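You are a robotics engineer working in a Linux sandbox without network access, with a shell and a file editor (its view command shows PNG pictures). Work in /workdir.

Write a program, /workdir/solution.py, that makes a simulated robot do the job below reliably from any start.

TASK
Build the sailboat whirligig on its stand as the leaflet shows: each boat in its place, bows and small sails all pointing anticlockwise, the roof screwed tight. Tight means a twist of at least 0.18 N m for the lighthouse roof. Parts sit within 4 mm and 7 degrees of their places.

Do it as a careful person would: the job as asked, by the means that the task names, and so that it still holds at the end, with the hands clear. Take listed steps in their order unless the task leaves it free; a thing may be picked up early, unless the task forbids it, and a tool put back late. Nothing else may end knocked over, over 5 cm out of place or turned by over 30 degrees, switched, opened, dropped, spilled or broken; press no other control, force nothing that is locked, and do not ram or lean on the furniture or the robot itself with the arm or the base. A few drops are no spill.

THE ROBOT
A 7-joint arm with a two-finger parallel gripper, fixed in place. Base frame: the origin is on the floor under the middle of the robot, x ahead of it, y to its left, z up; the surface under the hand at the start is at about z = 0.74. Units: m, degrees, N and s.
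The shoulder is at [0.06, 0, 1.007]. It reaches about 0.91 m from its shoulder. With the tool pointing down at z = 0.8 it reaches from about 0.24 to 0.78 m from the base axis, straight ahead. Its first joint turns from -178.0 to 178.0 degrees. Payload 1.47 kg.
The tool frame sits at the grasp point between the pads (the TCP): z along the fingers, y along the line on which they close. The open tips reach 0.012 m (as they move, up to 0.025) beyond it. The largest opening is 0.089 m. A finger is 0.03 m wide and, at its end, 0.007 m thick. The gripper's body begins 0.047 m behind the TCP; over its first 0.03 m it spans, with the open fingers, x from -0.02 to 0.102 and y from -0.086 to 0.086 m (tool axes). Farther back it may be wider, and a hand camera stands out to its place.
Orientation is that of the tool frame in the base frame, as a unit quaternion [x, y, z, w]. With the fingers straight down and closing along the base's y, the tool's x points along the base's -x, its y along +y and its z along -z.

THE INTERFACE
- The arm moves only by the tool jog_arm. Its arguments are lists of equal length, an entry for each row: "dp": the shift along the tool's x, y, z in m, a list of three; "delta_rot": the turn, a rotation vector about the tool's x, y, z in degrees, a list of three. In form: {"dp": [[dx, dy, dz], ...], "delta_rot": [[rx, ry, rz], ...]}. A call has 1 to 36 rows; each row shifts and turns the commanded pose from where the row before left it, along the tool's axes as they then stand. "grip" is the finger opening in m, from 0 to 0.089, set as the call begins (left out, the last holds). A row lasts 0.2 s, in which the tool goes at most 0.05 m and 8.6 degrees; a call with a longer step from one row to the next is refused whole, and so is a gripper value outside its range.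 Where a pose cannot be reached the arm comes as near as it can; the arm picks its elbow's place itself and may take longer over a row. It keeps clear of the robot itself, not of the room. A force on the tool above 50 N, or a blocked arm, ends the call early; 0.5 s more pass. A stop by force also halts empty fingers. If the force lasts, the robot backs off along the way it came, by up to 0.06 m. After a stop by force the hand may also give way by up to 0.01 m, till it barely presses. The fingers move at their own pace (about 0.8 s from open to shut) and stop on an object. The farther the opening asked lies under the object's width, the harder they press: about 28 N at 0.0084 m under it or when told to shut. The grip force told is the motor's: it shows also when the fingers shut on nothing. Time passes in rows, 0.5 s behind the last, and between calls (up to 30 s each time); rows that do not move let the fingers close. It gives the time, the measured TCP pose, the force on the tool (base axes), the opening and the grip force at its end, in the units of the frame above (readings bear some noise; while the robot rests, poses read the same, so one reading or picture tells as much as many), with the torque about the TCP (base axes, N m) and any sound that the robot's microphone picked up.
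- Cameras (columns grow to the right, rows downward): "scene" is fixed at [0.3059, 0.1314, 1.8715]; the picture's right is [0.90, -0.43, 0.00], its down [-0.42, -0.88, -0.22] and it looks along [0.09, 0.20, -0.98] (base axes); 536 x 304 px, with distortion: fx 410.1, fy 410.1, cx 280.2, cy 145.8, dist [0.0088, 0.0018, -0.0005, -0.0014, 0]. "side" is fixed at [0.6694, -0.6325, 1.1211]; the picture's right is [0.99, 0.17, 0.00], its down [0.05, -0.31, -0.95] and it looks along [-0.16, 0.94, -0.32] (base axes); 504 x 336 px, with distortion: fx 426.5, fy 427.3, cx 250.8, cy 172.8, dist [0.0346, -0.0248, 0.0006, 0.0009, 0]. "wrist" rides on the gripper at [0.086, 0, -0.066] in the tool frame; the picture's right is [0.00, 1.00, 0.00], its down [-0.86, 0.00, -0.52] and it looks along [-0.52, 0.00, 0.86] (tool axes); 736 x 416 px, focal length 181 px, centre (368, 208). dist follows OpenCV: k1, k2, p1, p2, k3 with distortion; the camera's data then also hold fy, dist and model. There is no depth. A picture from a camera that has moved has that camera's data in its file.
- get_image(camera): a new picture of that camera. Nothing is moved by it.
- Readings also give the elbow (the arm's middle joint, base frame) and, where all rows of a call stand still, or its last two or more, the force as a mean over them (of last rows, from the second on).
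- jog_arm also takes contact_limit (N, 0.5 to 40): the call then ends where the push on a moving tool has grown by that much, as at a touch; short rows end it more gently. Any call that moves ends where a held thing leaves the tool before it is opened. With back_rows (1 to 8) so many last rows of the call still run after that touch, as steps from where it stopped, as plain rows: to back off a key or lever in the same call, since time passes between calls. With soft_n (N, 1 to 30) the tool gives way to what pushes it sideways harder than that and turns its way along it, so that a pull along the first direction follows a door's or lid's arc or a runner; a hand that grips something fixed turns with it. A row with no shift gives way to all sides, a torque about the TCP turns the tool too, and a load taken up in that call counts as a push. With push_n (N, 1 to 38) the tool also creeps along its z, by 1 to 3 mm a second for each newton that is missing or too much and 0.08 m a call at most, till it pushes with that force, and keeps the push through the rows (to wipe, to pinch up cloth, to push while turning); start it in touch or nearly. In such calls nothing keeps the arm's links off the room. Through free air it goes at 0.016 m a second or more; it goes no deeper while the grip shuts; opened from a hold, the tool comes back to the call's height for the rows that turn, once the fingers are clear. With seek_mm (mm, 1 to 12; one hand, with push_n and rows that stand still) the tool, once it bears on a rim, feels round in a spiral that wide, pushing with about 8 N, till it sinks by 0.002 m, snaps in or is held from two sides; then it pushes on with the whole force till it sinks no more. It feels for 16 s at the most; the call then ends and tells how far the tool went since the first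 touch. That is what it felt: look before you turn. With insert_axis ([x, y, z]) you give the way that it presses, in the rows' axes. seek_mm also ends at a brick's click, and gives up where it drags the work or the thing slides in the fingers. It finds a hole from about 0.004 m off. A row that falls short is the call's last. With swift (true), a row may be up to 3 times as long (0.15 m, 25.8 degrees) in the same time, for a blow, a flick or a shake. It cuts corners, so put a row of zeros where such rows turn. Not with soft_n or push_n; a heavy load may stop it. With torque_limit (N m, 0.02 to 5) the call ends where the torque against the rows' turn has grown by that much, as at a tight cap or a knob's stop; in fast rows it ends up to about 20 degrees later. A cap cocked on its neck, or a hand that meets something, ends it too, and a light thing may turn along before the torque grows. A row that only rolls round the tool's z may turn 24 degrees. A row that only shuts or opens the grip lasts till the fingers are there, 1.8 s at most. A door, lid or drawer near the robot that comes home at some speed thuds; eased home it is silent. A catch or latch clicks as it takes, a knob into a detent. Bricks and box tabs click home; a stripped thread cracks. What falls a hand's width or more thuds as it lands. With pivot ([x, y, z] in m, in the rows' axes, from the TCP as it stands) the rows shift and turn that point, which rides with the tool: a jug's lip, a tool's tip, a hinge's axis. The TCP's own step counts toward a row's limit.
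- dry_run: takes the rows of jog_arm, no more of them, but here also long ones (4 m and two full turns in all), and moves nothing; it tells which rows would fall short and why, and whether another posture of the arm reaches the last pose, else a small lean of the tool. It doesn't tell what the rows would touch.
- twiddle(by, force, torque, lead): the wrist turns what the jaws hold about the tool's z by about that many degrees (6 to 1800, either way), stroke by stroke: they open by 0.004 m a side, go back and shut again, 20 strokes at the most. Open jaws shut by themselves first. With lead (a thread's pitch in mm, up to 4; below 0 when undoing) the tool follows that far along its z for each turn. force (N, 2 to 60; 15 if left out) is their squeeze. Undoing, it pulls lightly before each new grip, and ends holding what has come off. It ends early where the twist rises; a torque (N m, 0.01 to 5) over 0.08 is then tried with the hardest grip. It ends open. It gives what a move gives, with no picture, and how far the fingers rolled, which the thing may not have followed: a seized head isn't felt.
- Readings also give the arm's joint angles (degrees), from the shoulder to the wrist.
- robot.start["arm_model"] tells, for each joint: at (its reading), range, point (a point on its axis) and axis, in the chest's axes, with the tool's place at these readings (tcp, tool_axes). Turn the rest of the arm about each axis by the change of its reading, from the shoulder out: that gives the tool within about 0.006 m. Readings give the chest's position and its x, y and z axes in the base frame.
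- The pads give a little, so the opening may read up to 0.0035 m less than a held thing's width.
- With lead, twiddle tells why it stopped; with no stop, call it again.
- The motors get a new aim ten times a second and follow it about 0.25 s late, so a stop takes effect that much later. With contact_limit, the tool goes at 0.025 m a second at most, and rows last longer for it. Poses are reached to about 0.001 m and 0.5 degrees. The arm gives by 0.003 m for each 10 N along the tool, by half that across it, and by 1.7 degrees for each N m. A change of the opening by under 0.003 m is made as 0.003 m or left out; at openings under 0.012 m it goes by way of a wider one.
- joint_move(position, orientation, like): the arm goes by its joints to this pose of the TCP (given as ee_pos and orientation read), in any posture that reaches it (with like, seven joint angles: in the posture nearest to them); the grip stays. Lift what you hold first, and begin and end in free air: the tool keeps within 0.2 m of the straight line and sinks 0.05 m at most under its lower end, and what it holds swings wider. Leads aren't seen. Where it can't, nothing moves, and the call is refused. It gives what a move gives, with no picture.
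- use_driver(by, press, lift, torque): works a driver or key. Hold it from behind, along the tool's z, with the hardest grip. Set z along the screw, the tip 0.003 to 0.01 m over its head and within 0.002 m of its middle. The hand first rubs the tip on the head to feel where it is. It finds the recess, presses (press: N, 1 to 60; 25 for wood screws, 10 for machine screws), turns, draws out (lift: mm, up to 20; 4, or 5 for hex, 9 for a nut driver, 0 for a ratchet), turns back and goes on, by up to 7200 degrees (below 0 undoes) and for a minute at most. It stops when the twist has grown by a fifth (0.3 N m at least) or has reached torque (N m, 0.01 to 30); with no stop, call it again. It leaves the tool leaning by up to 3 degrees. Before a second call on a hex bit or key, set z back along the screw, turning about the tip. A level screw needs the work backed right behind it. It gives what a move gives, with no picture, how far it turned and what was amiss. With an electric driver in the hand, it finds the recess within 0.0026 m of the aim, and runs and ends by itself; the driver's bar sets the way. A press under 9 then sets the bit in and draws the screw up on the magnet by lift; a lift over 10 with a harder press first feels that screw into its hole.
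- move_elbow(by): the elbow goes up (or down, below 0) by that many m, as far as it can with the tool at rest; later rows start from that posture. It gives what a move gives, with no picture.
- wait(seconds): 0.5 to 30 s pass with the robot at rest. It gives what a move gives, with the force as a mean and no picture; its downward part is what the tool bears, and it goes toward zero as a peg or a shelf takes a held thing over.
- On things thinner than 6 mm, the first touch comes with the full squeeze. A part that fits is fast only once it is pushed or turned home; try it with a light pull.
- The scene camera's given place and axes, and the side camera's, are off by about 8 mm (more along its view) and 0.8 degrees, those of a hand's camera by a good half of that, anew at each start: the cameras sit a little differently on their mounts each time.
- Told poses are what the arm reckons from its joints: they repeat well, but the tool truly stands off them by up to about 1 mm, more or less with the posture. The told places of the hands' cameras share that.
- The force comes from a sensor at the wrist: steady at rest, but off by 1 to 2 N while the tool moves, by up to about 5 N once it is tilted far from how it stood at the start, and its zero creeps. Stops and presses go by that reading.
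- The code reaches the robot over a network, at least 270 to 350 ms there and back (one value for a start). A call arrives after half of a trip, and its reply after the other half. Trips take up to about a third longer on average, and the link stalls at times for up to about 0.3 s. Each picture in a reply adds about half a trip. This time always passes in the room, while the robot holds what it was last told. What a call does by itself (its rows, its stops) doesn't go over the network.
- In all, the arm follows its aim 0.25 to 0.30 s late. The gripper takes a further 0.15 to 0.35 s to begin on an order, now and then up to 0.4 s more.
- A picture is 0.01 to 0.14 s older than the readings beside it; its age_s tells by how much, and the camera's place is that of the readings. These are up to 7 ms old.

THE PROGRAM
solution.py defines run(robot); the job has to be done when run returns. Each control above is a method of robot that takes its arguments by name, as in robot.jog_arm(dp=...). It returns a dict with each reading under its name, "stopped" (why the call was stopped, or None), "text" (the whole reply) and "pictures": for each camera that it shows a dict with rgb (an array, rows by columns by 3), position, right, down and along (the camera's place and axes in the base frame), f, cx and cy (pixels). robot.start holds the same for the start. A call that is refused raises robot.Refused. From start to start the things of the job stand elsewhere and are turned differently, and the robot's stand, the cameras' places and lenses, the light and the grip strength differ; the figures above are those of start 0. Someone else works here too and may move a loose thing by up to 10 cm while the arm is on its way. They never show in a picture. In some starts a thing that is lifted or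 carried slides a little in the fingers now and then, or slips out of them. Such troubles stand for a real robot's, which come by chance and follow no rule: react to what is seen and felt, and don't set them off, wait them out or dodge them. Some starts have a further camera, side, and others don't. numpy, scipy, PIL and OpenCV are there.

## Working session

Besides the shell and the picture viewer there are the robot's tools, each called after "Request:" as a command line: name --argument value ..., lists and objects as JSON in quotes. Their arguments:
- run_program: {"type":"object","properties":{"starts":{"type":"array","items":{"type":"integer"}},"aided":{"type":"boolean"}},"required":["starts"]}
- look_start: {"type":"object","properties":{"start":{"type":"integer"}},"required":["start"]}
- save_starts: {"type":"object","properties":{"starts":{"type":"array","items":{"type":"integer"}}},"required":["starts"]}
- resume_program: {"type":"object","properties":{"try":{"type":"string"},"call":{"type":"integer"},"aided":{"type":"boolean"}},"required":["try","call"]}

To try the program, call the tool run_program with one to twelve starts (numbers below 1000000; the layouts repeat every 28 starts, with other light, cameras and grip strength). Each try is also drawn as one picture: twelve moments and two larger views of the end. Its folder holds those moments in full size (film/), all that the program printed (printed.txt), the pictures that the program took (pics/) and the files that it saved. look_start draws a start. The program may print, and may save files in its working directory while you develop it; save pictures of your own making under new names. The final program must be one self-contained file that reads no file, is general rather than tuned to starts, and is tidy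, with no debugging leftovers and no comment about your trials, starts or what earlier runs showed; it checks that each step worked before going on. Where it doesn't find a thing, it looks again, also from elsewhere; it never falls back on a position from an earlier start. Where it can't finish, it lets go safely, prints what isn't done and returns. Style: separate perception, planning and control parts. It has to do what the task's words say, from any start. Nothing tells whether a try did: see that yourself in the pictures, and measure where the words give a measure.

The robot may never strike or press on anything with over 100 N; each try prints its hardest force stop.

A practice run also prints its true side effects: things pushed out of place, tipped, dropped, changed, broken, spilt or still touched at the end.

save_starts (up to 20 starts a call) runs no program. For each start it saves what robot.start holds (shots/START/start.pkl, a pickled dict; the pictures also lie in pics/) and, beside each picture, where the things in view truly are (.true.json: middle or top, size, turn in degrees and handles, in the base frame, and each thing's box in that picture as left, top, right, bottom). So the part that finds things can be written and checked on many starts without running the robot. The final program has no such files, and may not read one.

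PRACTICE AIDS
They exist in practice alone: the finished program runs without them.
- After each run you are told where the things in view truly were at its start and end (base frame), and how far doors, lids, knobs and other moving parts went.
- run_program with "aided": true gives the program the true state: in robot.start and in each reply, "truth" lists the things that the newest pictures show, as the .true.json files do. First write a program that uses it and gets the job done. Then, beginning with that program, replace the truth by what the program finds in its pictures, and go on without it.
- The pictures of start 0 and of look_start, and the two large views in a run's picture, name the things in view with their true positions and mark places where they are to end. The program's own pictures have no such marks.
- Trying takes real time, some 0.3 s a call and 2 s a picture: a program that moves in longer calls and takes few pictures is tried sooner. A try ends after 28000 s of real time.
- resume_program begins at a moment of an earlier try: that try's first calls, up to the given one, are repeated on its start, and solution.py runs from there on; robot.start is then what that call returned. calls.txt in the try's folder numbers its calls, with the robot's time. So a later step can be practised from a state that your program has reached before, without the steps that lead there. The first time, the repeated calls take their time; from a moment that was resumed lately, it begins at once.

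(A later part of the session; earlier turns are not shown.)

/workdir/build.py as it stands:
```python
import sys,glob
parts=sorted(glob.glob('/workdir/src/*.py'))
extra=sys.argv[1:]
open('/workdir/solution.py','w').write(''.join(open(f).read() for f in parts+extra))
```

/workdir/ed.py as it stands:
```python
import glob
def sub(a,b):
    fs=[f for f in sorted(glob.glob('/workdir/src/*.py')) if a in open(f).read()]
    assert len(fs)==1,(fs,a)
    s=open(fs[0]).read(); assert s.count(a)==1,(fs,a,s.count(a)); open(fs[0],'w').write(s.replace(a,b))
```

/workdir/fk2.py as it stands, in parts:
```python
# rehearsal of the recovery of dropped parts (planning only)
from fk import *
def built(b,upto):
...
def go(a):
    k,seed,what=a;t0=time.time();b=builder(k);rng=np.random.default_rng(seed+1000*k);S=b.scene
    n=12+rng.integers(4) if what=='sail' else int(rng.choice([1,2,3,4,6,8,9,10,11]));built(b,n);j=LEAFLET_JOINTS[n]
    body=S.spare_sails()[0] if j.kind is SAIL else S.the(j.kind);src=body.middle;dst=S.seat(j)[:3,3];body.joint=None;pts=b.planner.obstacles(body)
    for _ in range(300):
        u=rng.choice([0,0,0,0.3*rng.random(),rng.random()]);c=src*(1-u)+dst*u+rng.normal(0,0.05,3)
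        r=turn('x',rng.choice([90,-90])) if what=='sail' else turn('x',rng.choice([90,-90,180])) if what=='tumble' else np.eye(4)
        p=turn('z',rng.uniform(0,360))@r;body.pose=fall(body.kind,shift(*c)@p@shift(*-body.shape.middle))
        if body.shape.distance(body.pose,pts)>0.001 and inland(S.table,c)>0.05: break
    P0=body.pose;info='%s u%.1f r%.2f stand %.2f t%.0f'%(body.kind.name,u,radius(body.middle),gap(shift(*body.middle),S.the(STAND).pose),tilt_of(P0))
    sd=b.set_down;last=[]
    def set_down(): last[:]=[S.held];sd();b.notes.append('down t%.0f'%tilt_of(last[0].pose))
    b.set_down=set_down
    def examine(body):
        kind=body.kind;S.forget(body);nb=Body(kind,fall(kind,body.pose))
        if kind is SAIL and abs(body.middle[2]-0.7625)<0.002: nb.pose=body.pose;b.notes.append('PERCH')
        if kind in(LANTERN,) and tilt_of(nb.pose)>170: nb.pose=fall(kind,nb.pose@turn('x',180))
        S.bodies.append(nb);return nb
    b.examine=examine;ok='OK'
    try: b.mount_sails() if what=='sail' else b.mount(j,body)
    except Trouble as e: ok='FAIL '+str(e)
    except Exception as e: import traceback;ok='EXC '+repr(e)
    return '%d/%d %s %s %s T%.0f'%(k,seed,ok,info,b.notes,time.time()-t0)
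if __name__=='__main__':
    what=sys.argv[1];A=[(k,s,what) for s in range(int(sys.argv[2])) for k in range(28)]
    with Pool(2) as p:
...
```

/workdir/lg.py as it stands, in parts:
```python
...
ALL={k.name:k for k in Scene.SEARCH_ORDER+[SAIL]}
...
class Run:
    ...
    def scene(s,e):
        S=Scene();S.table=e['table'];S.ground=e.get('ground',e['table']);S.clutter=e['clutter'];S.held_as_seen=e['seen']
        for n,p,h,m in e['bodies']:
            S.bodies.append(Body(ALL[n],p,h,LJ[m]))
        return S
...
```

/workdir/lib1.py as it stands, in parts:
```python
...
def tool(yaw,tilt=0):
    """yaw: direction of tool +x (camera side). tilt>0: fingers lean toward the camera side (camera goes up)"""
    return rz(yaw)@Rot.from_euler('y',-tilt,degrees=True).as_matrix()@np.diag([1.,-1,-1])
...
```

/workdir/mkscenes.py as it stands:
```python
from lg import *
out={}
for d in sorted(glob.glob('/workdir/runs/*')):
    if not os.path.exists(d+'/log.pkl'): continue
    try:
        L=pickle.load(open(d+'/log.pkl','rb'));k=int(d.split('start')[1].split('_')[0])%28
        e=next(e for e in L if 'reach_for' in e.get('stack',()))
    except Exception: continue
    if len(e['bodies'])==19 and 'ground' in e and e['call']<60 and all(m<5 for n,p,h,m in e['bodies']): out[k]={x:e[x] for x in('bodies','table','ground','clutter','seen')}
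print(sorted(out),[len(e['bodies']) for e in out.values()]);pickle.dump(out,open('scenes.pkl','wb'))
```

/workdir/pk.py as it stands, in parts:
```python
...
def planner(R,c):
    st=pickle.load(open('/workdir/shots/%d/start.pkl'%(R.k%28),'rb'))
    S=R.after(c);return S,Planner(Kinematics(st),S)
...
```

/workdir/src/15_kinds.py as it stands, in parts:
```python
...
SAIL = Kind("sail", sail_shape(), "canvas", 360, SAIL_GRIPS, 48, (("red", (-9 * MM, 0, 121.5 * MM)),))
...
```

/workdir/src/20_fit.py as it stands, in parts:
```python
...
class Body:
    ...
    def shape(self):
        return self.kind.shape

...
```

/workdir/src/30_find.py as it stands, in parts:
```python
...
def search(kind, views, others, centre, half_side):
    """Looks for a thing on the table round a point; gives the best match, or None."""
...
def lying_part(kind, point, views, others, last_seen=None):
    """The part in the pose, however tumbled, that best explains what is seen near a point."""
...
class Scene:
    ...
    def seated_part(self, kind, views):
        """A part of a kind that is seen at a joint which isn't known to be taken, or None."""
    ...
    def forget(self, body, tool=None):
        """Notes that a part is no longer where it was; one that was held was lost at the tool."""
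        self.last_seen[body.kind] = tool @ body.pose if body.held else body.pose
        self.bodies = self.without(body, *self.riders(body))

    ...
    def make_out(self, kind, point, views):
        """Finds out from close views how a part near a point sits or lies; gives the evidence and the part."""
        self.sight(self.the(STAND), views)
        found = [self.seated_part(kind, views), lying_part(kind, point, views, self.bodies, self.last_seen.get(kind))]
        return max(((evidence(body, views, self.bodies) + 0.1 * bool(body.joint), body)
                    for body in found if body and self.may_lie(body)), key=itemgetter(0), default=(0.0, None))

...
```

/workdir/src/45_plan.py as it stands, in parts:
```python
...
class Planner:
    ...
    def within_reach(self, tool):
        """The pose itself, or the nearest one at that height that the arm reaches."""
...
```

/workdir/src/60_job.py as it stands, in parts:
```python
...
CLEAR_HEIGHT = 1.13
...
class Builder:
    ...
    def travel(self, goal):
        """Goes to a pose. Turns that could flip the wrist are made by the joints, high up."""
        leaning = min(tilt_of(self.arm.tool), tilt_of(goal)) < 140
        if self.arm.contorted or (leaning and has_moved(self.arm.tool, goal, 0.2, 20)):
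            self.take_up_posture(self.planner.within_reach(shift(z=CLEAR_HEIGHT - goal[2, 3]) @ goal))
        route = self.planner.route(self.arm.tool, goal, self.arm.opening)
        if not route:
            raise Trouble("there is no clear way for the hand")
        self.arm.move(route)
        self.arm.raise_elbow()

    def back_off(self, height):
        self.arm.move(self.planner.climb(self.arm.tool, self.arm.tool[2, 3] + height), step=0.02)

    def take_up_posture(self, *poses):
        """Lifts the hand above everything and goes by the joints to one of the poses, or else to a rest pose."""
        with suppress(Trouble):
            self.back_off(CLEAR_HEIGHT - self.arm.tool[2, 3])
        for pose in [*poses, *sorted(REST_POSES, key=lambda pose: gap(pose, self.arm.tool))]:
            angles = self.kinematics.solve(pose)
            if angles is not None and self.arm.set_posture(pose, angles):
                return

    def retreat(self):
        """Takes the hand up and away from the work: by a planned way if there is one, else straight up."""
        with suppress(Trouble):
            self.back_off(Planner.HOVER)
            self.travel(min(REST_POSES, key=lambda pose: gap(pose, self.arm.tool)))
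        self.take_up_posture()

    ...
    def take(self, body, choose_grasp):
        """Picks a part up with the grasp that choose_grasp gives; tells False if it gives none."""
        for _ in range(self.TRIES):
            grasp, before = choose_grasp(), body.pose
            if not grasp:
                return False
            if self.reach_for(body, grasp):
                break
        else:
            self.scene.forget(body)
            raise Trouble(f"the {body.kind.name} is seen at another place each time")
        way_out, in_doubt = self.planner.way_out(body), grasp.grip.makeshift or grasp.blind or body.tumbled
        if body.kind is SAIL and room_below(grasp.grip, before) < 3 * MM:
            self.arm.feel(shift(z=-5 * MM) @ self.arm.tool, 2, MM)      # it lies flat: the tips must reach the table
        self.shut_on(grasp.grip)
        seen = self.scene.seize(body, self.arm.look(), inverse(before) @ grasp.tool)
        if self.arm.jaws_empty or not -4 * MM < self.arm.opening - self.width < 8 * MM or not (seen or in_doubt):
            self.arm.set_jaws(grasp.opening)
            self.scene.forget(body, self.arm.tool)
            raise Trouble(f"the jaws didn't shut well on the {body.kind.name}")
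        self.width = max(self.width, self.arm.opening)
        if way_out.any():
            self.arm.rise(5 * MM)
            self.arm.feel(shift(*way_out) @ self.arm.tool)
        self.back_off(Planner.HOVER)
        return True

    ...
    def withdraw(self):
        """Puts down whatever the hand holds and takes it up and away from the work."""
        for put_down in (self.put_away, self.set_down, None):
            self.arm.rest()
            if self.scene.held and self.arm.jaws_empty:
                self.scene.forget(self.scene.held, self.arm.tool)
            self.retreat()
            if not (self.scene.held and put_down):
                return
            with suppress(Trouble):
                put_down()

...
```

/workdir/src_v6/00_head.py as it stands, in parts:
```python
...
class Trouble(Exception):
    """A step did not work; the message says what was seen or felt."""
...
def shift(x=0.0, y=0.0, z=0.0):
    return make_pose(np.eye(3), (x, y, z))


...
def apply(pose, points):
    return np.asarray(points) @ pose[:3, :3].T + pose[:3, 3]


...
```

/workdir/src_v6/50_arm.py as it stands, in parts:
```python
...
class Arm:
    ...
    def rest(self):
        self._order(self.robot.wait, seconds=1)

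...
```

```bash
cd /workdir; export OMP_NUM_THREADS=1 OPENBLAS_NUM_THREADS=1; python3 - <<'E'
s=open('mkscenes.py').read()
s=s.replace("    if len(e['bodies'])==19 and 'ground' in e and e['call']<60","    if 'ground' not in e and k not in out and len(e['bodies'][0])==4 and all(n in ALL for n,*_ in e['bodies']): e['ground']=cv2.convexHull(np.vstack([apply(p,ALL[n].shape.skin) for n,p,h,m in e['bodies'] if n!='leaflet'])[:,:2].astype(np.float32))[:,0];e.setdefault('seen',None)\n    if len(e['bodies'])==19 and 'ground' in e and e['call']<60").replace("all(m<5 for","all(isinstance(m,int) and m<5 for")
open('mkscenes.py','w').write(s)
E
python3 mkscenes.py | cut -c1-150; nohup python3 fk3.py 1 0 1 > fk3.out 2>&1 &
```

```text
[0, 1, 2, 3, 4, 5, 6, 7, 8, 9, 10, 11, 12, 13, 14, 15, 16, 17, 18, 19, 21, 22, 23, 24, 25, 26, 27] [19, 19, 19, 19, 19, 19, 19, 19, 19, 19, 19, 19, 19
```

Request:
run_program --starts '[2,23]' --aided true

```text
start 2: the program ran to its end; ended at 704 s after 223 calls; force stops 0; side effects: none; picture: runs/046_start2/film.png
truly, at the start (base frame, m): whirligig stand middle [0.594, -0.017, 0.834], turned 18.0 degrees; brass bearing disc middle [0.514, -0.618, 0.744], turned 89.0 degrees; teal cross arm middle [0.52, 0.098, 0.756], turned 0.0 degrees; white cross arm middle [0.529, 0.151, 0.756], turned 0.0 degrees; red boat hull middle [0.386, -0.256, 0.752], turned 91.0 degrees; wooden sail middle [0.424, 0.272, 0.81], turned -78.0 degrees; blue boat hull middle [0.409, -0.598, 0.752], turned 49.0 degrees; wooden sail middle [0.493, 0.286, 0.81], turned -78.0 degrees; orange boat hull middle [0.449, -0.46, 0.752], turned -158.0 degrees; wooden sail middle [0.561, 0.301, 0.81], turned -78.0 degrees; green boat hull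 middle [0.592, -0.326, 0.752], turned 122.0 degrees; wooden sail middle [0.629, 0.316, 0.81], turned -78.0 degrees; white tower piece middle [0.609, -0.483, 0.762], turned -53.0 degrees; black tower piece middle [0.759, -0.304, 0.757], turned 56.0 degrees; gallery disc middle [0.54, -0.165, 0.744], turned -169.0 degrees; lantern bead middle [0.318, -0.359, 0.751], turned 27.0 degrees
truly, at the end (base frame, m): whirligig stand middle [0.594, -0.017, 0.834], turned 18.0 degrees; brass bearing disc middle [0.514, -0.618, 0.744], turned 89.0 degrees; teal cross arm middle [0.52, 0.098, 0.756], turned 0.0 degrees; white cross arm middle [0.529, 0.151, 0.756], turned 0.0 degrees; red boat hull middle [0.378, -0.279, 0.752], turned 80.0 degrees; wooden sail middle [0.424, 0.272, 0.81], turned -78.0 degrees; blue boat hull middle [0.359, -0.186, 0.752], turned -130.0 degrees; wooden sail middle [0.493, 0.286, 0.81], turned -78.0 degrees; orange boat hull middle [0.449, -0.46, 0.752], turned -158.0 degrees; wooden sail middle [0.561, 0.301, 0.81], turned -78.0 degrees; green boat hull middle [0.592, -0.326, 0.752], turned 122.0 degrees; wooden sail middle [0.629, 0.316, 0.81], turned -78.0 degrees; white tower piece middle [0.609, -0.483, 0.762], turned -53.0 degrees; black tower piece middle [0.511, -0.262, 0.757], turned -156.0 degrees; gallery disc middle [0.54, -0.165, 0.744], turned -169.0 degrees; lantern bead middle [0.318, -0.359, 0.751], turned 27.0 degrees
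  62 red hull [ 0.378 -0.279  0.752] tilt 0 ([0.378, -0.279, 0.752], 0)
  90 black tower piece [ 0.516 -0.268  0.759] tilt 94 ([0.516, -0.267, 0.759], 96)
 108 black tower piece [ 0.511 -0.261  0.757] tilt 0 ([0.516, -0.267, 0.76], 96)
 163 blue hull [ 0.36  -0.185  0.752] tilt 0 ([0.359, -0.186, 0.752], 0)
 189 roof [ 0.441 -0.357  0.752] tilt 125 None
 217 roof [ 0.444 -0.35   0.759] tilt 0 None

start 23: the program ran to its end; ended at 939 s after 308 calls; force stops 0; side effects: none; picture: runs/046_start23/film.png
truly, at the start (base frame, m): whirligig stand middle [0.511, 0.471, 0.834], turned -149.0 degrees; brass bearing disc middle [0.303, 0.532, 0.744], turned -81.0 degrees; teal cross arm middle [0.229, 0.404, 0.756], turned 111.0 degrees; white cross arm middle [0.107, 0.62, 0.756], turned -130.0 degrees; red boat hull middle [0.371, 0.17, 0.752], turned -85.0 degrees; wooden sail middle [-0.052, 0.596, 0.81], turned -40.0 degrees; blue boat hull middle [0.491, 0.093, 0.752], turned 32.0 degrees; wooden sail middle [-0.006, 0.649, 0.81], turned -40.0 degrees; orange boat hull middle [0.633, 0.137, 0.752], turned 140.0 degrees; wooden sail middle [0.039, 0.702, 0.81], turned -40.0 degrees; green boat hull middle [0.565, 0.279, 0.752], turned -147.0 degrees; wooden sail middle [0.085, 0.756, 0.81], turned -40.0 degrees; white tower piece middle [0.659, 0.365, 0.762], turned 39.0 degrees; black tower piece middle [0.483, 0.208, 0.757], turned -82.0 degrees; gallery disc middle [0.582, 0.036, 0.744], turned -173.0 degrees; lantern bead middle [0.507, -0.035, 0.751], turned -56.0 degrees
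truly, at the end (base frame, m): whirligig stand middle [0.511, 0.471, 0.834], turned -149.0 degrees; brass bearing disc middle [0.303, 0.532, 0.744], turned -81.0 degrees; teal cross arm middle [0.067, 0.435, 0.756], turned 154.0 degrees; white cross arm middle [0.107, 0.62, 0.756], turned -130.0 degrees; red boat hull middle [0.371, 0.17, 0.752], turned -85.0 degrees; wooden sail middle [-0.052, 0.596, 0.81], turned -40.0 degrees; blue boat hull middle [0.491, 0.093, 0.752], turned 32.0 degrees; wooden sail middle [-0.006, 0.649, 0.81], turned -40.0 degrees; orange boat hull middle [0.633, 0.137, 0.752], turned 140.0 degrees; wooden sail middle [0.039, 0.702, 0.81], turned -40.0 degrees; green boat hull middle [0.565, 0.279, 0.752], turned -147.0 degrees; wooden sail middle [0.085, 0.756, 0.81], turned -40.0 degrees; white tower piece middle [0.233, 0.622, 0.762], turned 169.0 degrees; black tower piece middle [0.46, 0.203, 0.757], turned -21.0 degrees; gallery disc middle [0.582, 0.036, 0.744], turned -173.0 degrees; lantern bead middle [0.082, 0.395, 0.751], turned 8.0 degrees
  76 STOP jog_arm stopped in row 5: the held thing left the tool; the commanded pose is now the measured one
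  94 white tower piece [0.232 0.614 0.764] tilt 95 ([0.233, 0.614, 0.764], 95)
 106 STOP jog_arm stopped in row 6: the held thing left the tool; the commanded pose is now the measured one
 111 white tower piece [0.225 0.619 0.762] tilt 0 ([0.232, 0.614, 0.763], 95)
 139 lantern bead [0.128 0.432 0.755] tilt 90 ([0.129, 0.432, 0.755], 90)
 157 lantern bead [0.136 0.432 0.751] tilt 0 ([0.129, 0.431, 0.755], 90)
 212 teal arm [0.067 0.434 0.756] tilt 0 ([0.067, 0.435, 0.756], 0)
 267 trouble the black tower piece isn't where it was
```

```bash
cd /workdir; grep "made out\|STOP\|let go\|seize" runs/046_start23/trace.txt | cut -c1-170 | tail -42; echo; grep "made out" runs/046_start2/trace.txt | cut -c1-170; cat fk3.out | cut -c1-250
```

```text
  46  153.6  seize white tower piece True off [-0.4  0.5  0.8] [-0.   0.  -0.2] bias [-0.4 -0.1  0.8] [0.1 1.1 0. ] w 0.0456 tilt 0 [31 61  0 53  0 66  2]
  52  174.1  let go [0.9 0.7 0. ] F [-0.9, 0.9, 1.3]
  66  210.4 made out white tower piece lead [0.225 0.618 0.773] 0.76 ('', array([0.233, 0.61 , 0.764]), 95) true ([0.233, 0.61, 0.764], 95)
  74  239.1  seize white tower piece True off [ 0.4 -0.4  0.6] [0.2 0.  0.3] bias [ 0.  -0.1  0.2] [ 0.3  0.  -0. ] w 0.0449 tilt 5 [70 41  3 88  3 49 26]
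  76  243.6 STOP jog_arm stopped in row 5: the held thing left the tool; the commanded pose is now the measured one
  79  254.0  let go [ 0.5 -0.1 19.8] F [-1.1, 0.3, 1.9]
  94  287.5 made out white tower piece lead [0.225 0.618 0.774] 0.76 ('', array([0.232, 0.614, 0.764]), 95) true ([0.233, 0.614, 0.764], 95)
 104  318.5  seize white tower piece True off [-0.4  0.6  0.7] [ 0.   0.2 -0.3] bias [-0.4 -0.2  0.7] [ 0.3 -0.8 -0. ] w 0.046 tilt 42 [  57   39    8  101   59   40 -116
 106  322.6 STOP jog_arm stopped in row 6: the held thing left the tool; the commanded pose is now the measured one
 109  333.8  let go [ 0.9  0.6 33.8] F [-1.0, -0.1, 1.7]
 121  358.7  seize lantern bead True off [-0.5  0.2 -0.2] [ 0.  -0.3  0.1] bias [-1.  -0.1  1. ] [ 0.1  1.1 -0. ] w 0.0296 tilt 0 [ -5  16   0 134   0  30  -4]
 127  380.6  let go [-0.5 -0.2 -0.3] F [0.7, 0.7, -0.4]
 139  411.2 made out lantern bead lead [0.137 0.434 0.758] 0.90 ('', array([0.128, 0.432, 0.755]), 90) true ([0.129, 0.432, 0.755], 90)
 149  445.9  seize lantern bead True off [ 0.2 -0.6 -0.3] [-0.  -0.  -0.2] bias [ 0.5 -0.1 -0.2] [-0.1  0.7 -0. ] w 0.0296 tilt 48 [101  22   1 130 -63  57 147]
 155  466.6  let go [0.  0.3 7.7] F [-0.2, -0.8, 0.2]
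 167  490.8  seize teal arm True off [-0.5 -0.5  0.6] [-0.1 -0.   0.2] bias [-0.3  0.1  0.2] [ 0.  -0.6  0. ] w 0.0279 tilt 0 [ 64  15   3 136  -1  29 -43]
 173  511.2  let go [ 0.4  0.1 28.6] F [-0.8, -0.1, -0.5]
 186  545.4 made out teal arm lead [0.211 0.414 0.76 ] 0.92 ('', array([0.182, 0.393, 0.756]), 0) true ([0.183, 0.393, 0.756], 0)
 194  575.9  seize teal arm True off [-0.   0.4 -0.1] [ 0.1  0.4 -0.1] bias [-0.2 -0.   0.2] [ 0.2 -0.3  0. ] w 0.0279 tilt 0 [ 53  12  19 141  -9  28 -41]
 200  594.8  let go [ 0.   0.1 -0.2] F [-1.3, 0.8, 1.0]
 212  626.6 made out teal arm lead [0.163 0.387 0.875] 0.93 ('', array([0.067, 0.434, 0.756]), 0) true ([0.067, 0.435, 0.756], 0)
 222  664.6  seize black tower piece True off [-0.1 -0.1 -1. ] [-0.2  0.   0.3] bias [-0.3 -0.  -0.2] [-0.1 -0.6  0. ] w 0.0396 tilt 0 [ 55  21 -29 128  18  36 -17]
 228  685.4  let go [ 0.9 -0.1  0.7] F [-1.0, 0.8, 1.0]
 240  719.7 made out black tower piece lead [0.459 0.186 0.767] 0.70 ('', array([0.467, 0.178, 0.76 ]), 96) true ([0.468, 0.178, 0.76], 97)
 248  746.7  seize black tower piece True off [-0.8  0.5 -0.8] [-0.1 -0.  -1.1] bias [-0.2  0.2  0.3] [ 0.2  0.  -0. ] w 0.0352 tilt 6 [ 19  15   2 130   8  39 -39]
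 254  766.2  let go [-0.1  0.1  0.2] F [-0.6, -0.2, 0.6]
 267  798.3 made out black tower piece lead [0.459 0.184 0.768] 0.39 ('', array([0.448, 0.21 , 0.757]), 0) true ([0.46, 0.203, 0.757], 0)
 303  912.5 made out black tower piece lead [0.46  0.203 0.757] 0.74 ('', array([0.46 , 0.203, 0.757]), 0) true ([0.46, 0.203, 0.757], 0)

  62  197.0 made out red hull lead [ 0.396 -0.282  0.761] 0.85 ('', array([ 0.378, -0.279,  0.752]), 0) true ([0.378, -0.279, 0.752], 0)
  90  294.8 made out black tower piece lead [ 0.511 -0.261  0.762] 0.58 ('', array([ 0.516, -0.268,  0.759]), 94) true ([0.516, -0.267, 0.759], 96)
 137  425.7 made out blue hull lead [ 0.385 -0.152  0.761] 0.86 ('', array([ 0.37 , -0.132,  0.752]), 0) true ([0.37, -0.131, 0.752], 0)
 163  505.5 made out blue hull lead [ 0.386 -0.153  0.796] 0.88 ('', array([ 0.36 , -0.185,  0.752]), 0) true ([0.359, -0.186, 0.752], 0)
 189  590.8 made out roof lead [ 0.458 -0.333  0.766] 0.90 ('', array([ 0.441, -0.357,  0.752]), 125) true None
 217  674.4 made out roof lead [ 0.459 -0.333  0.766] 0.90 ('', array([ 0.444, -0.35 ,  0.759]), 0) true None
0/0 r0.46 y-15 ['reloc orange hull', 'reloc black tower piece'] T18
1/0 r0.49 y-45 ['reloc green hull'] T13
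2/0 r0.53 y20 ['reloc brass disc', 'reloc roof', 'reloc black tower piece'] T15
3/0 r0.50 y-10 ['reloc green hull', 'reloc black tower piece'] T24
4/0 r0.32 y30 [] T18
5/0 r0.50 y20 ['reloc red hull', 'reloc teal arm'] T24
6/0 r0.43 y25 [] T20
7/0 r0.44 y-40 ['reloc green hull', 'reloc blue hull'] T17
8/0 r0.38 y35 ['reloc green hull'] T14
9/0 r0.38 y30 ['reloc brass disc'] T31
10/0 r0.47 y20 ['reloc orange hull'] T15
11/0 r0.64 y40 ['reloc brass disc', 'reloc red hull', 'reloc white tower piece'] T23
12/0 r0.51 y-40 [] T19
13/0 r0.58 y30 ['reloc brass disc'] T16
14/0 r0.47 y15 ['reloc white tower piece', 'reloc red hull'] T12
15/0 r0.48 y-5 ['reloc green hull', 'reloc roof'] T16
16/0 r0.34 y35 ['reloc black tower piece'] T18
17/0 r0.45 y-20 ['reloc red hull', 'reloc orange hull'] T16
18/0 r0.63 y30 ['reloc roof'] T18
19/0 r0.37 y35 ['reloc gallery disc'] T16
21/0 r0.55 y35 ['reloc brass disc', 'reloc teal arm', 'reloc teal arm'] T21
22/0 r0.52 y-5 ['reloc black tower piece', 'reloc roof'] T17
23/0 r0.65 y-40 ['reloc green hull'] T17
24/0 r0.33 y30 ['reloc lantern bead', 'reloc green hull'] T19
25/0 r0.48 y40 ['reloc black tower piece'] T18
26/0 r0.62 y40 [] T17
27/0 r0.49 y15 ['reloc red hull', 'reloc black tower piece'] T17
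0/1 r0.54 y35 ['reloc orange hull', 'reloc black tower piece'] T22
1/1 r0.44 y10 ['reloc orange hull', 'reloc green hull'] T20
2/1 r0.48 y40 ['reloc brass disc', 'reloc roof', 'reloc black tower piece'] T25
3/1 r0.56 y30 ['reloc black tower piece'] T16
4/1 r0.31 y35 [] T14
5/1 r0.46 y5 ['reloc teal arm'] T16
6/1 r0.33 y30 [] T18
7/1 r0.43 y-25 ['reloc orange hull', 'reloc green hull', 'reloc blue hull'] T24
8/1 r0.46 y-40 [] T15
9/1 r0.41 y15 ['reloc brass disc', 'reloc white arm'] T24
10/1 r0.41 y25 ['reloc orange hull', 'reloc lantern bead', 'reloc blue hull'] T16
```

```bash
cd /workdir; export OMP_NUM_THREADS=1 OPENBLAS_NUM_THREADS=1; cat > p1.py <<'E'
from ed import sub
sub('''            self.take_up_posture(self.planner.within_reach(shift(z=CLEAR_HEIGHT - goal[2, 3]) @ goal))
        route = ''','''            self.take_up_posture(self.planner.within_reach(shift(z=CLEAR_HEIGHT - goal[2, 3]) @ goal))
        self.check_grip()
        route = ''')
sub('''    def back_off(self, height):
''','''    def check_grip(self):
        if (body := self.scene.held) and self.arm.jaws_empty:
            self.scene.forget(body, self.arm.tool)
            raise Trouble(f"the {body.kind.name} is no longer between the fingers")

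    def back_off(self, height):
''')
sub('''        with suppress(Trouble):
            self.back_off(CLEAR_HEIGHT - self.arm.tool[2, 3])
        for pose in''','''        for _ in range(self.TRIES):
            with suppress(Trouble):
                self.back_off(CLEAR_HEIGHT - self.arm.tool[2, 3])
                break
        for pose in''')
sub('''            self.arm.rest()
            if self.scene.held and self.arm.jaws_empty:
                self.scene.forget(self.scene.held, self.arm.tool)
            self.retreat()
''','''            with suppress(Trouble):
                self.arm.rest()
                self.check_grip()
            self.retreat()
''')
sub('''        found = [self.seated_part(kind, views), lying_part(kind, point, views, self.bodies, self.last_seen.get(kind))]
''','''        found = [self.seated_part(kind, views), lying_part(kind, point, views, self.bodies, self.last_seen.get(kind)),
                 kind is not SAIL and search(kind, views, self.bodies, point, 0.05 + 2 * kind.shape.extent)]
''')
E
python3 p1.py; awk 'length>120' src/*.py; sleep 240; tail -n +39 fk3.out | cut -c1-250
```

```text
11/1 r0.64 y40 ['reloc brass disc'] T24
12/1 r0.44 y25 ['reloc orange hull'] T18
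13/1 r0.56 y25 ['reloc brass disc'] T19
14/1 r0.46 y25 ['reloc white tower piece'] T14
15/1 r0.54 y35 ['reloc roof'] T16
16/1 r0.42 y10 ['reloc gallery disc', 'reloc black tower piece'] T15
17/1 r0.44 y-15 ['reloc red hull'] T16
18/1 r0.56 y40 ['reloc roof'] T13
19/1 r0.33 y35 ['reloc orange hull'] T15
21/1 r0.61 y-40 ['reloc roof', 'reloc teal arm'] T18
22/1 r0.61 y30 ['reloc black tower piece', 'reloc roof'] T18
23/1 r0.56 y-20 ['reloc black tower piece', 'reloc green hull'] T15
24/1 r0.35 y35 ['reloc red hull', 'reloc orange hull', 'reloc lantern bead', 'reloc green hull'] T15
25/1 r0.52 y25 ['reloc red hull'] T13
26/1 r0.56 y20 ['reloc white tower piece'] T14
27/1 r0.58 y30 ['reloc white tower piece', 'reloc black tower piece'] T16
```

```bash
cd /workdir; export OMP_NUM_THREADS=1 OPENBLAS_NUM_THREADS=1; cp -r src src_v7; python3 build.py rec.py; sed -e 's/^from fk import \*/from fk3 import */' -e 's/b=builder(k);/b=builder(k,0);/' -e 's/for k in range(28)\]/for k in sorted(SC)]/' -e 's/Pool(2)/Pool(1)/' fk2.py > fk4.py; nohup sh -c "python3 fk4.py tumble 3 > fk4t.out; python3 fk4.py sail 3 > fk4s.out; python3 fk4.py up 2 > fk4u.out; python3 fk3.py 1 3 5 7 > fk3.out" > /dev/null 2>&1 &
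```

```text
(no output)
```

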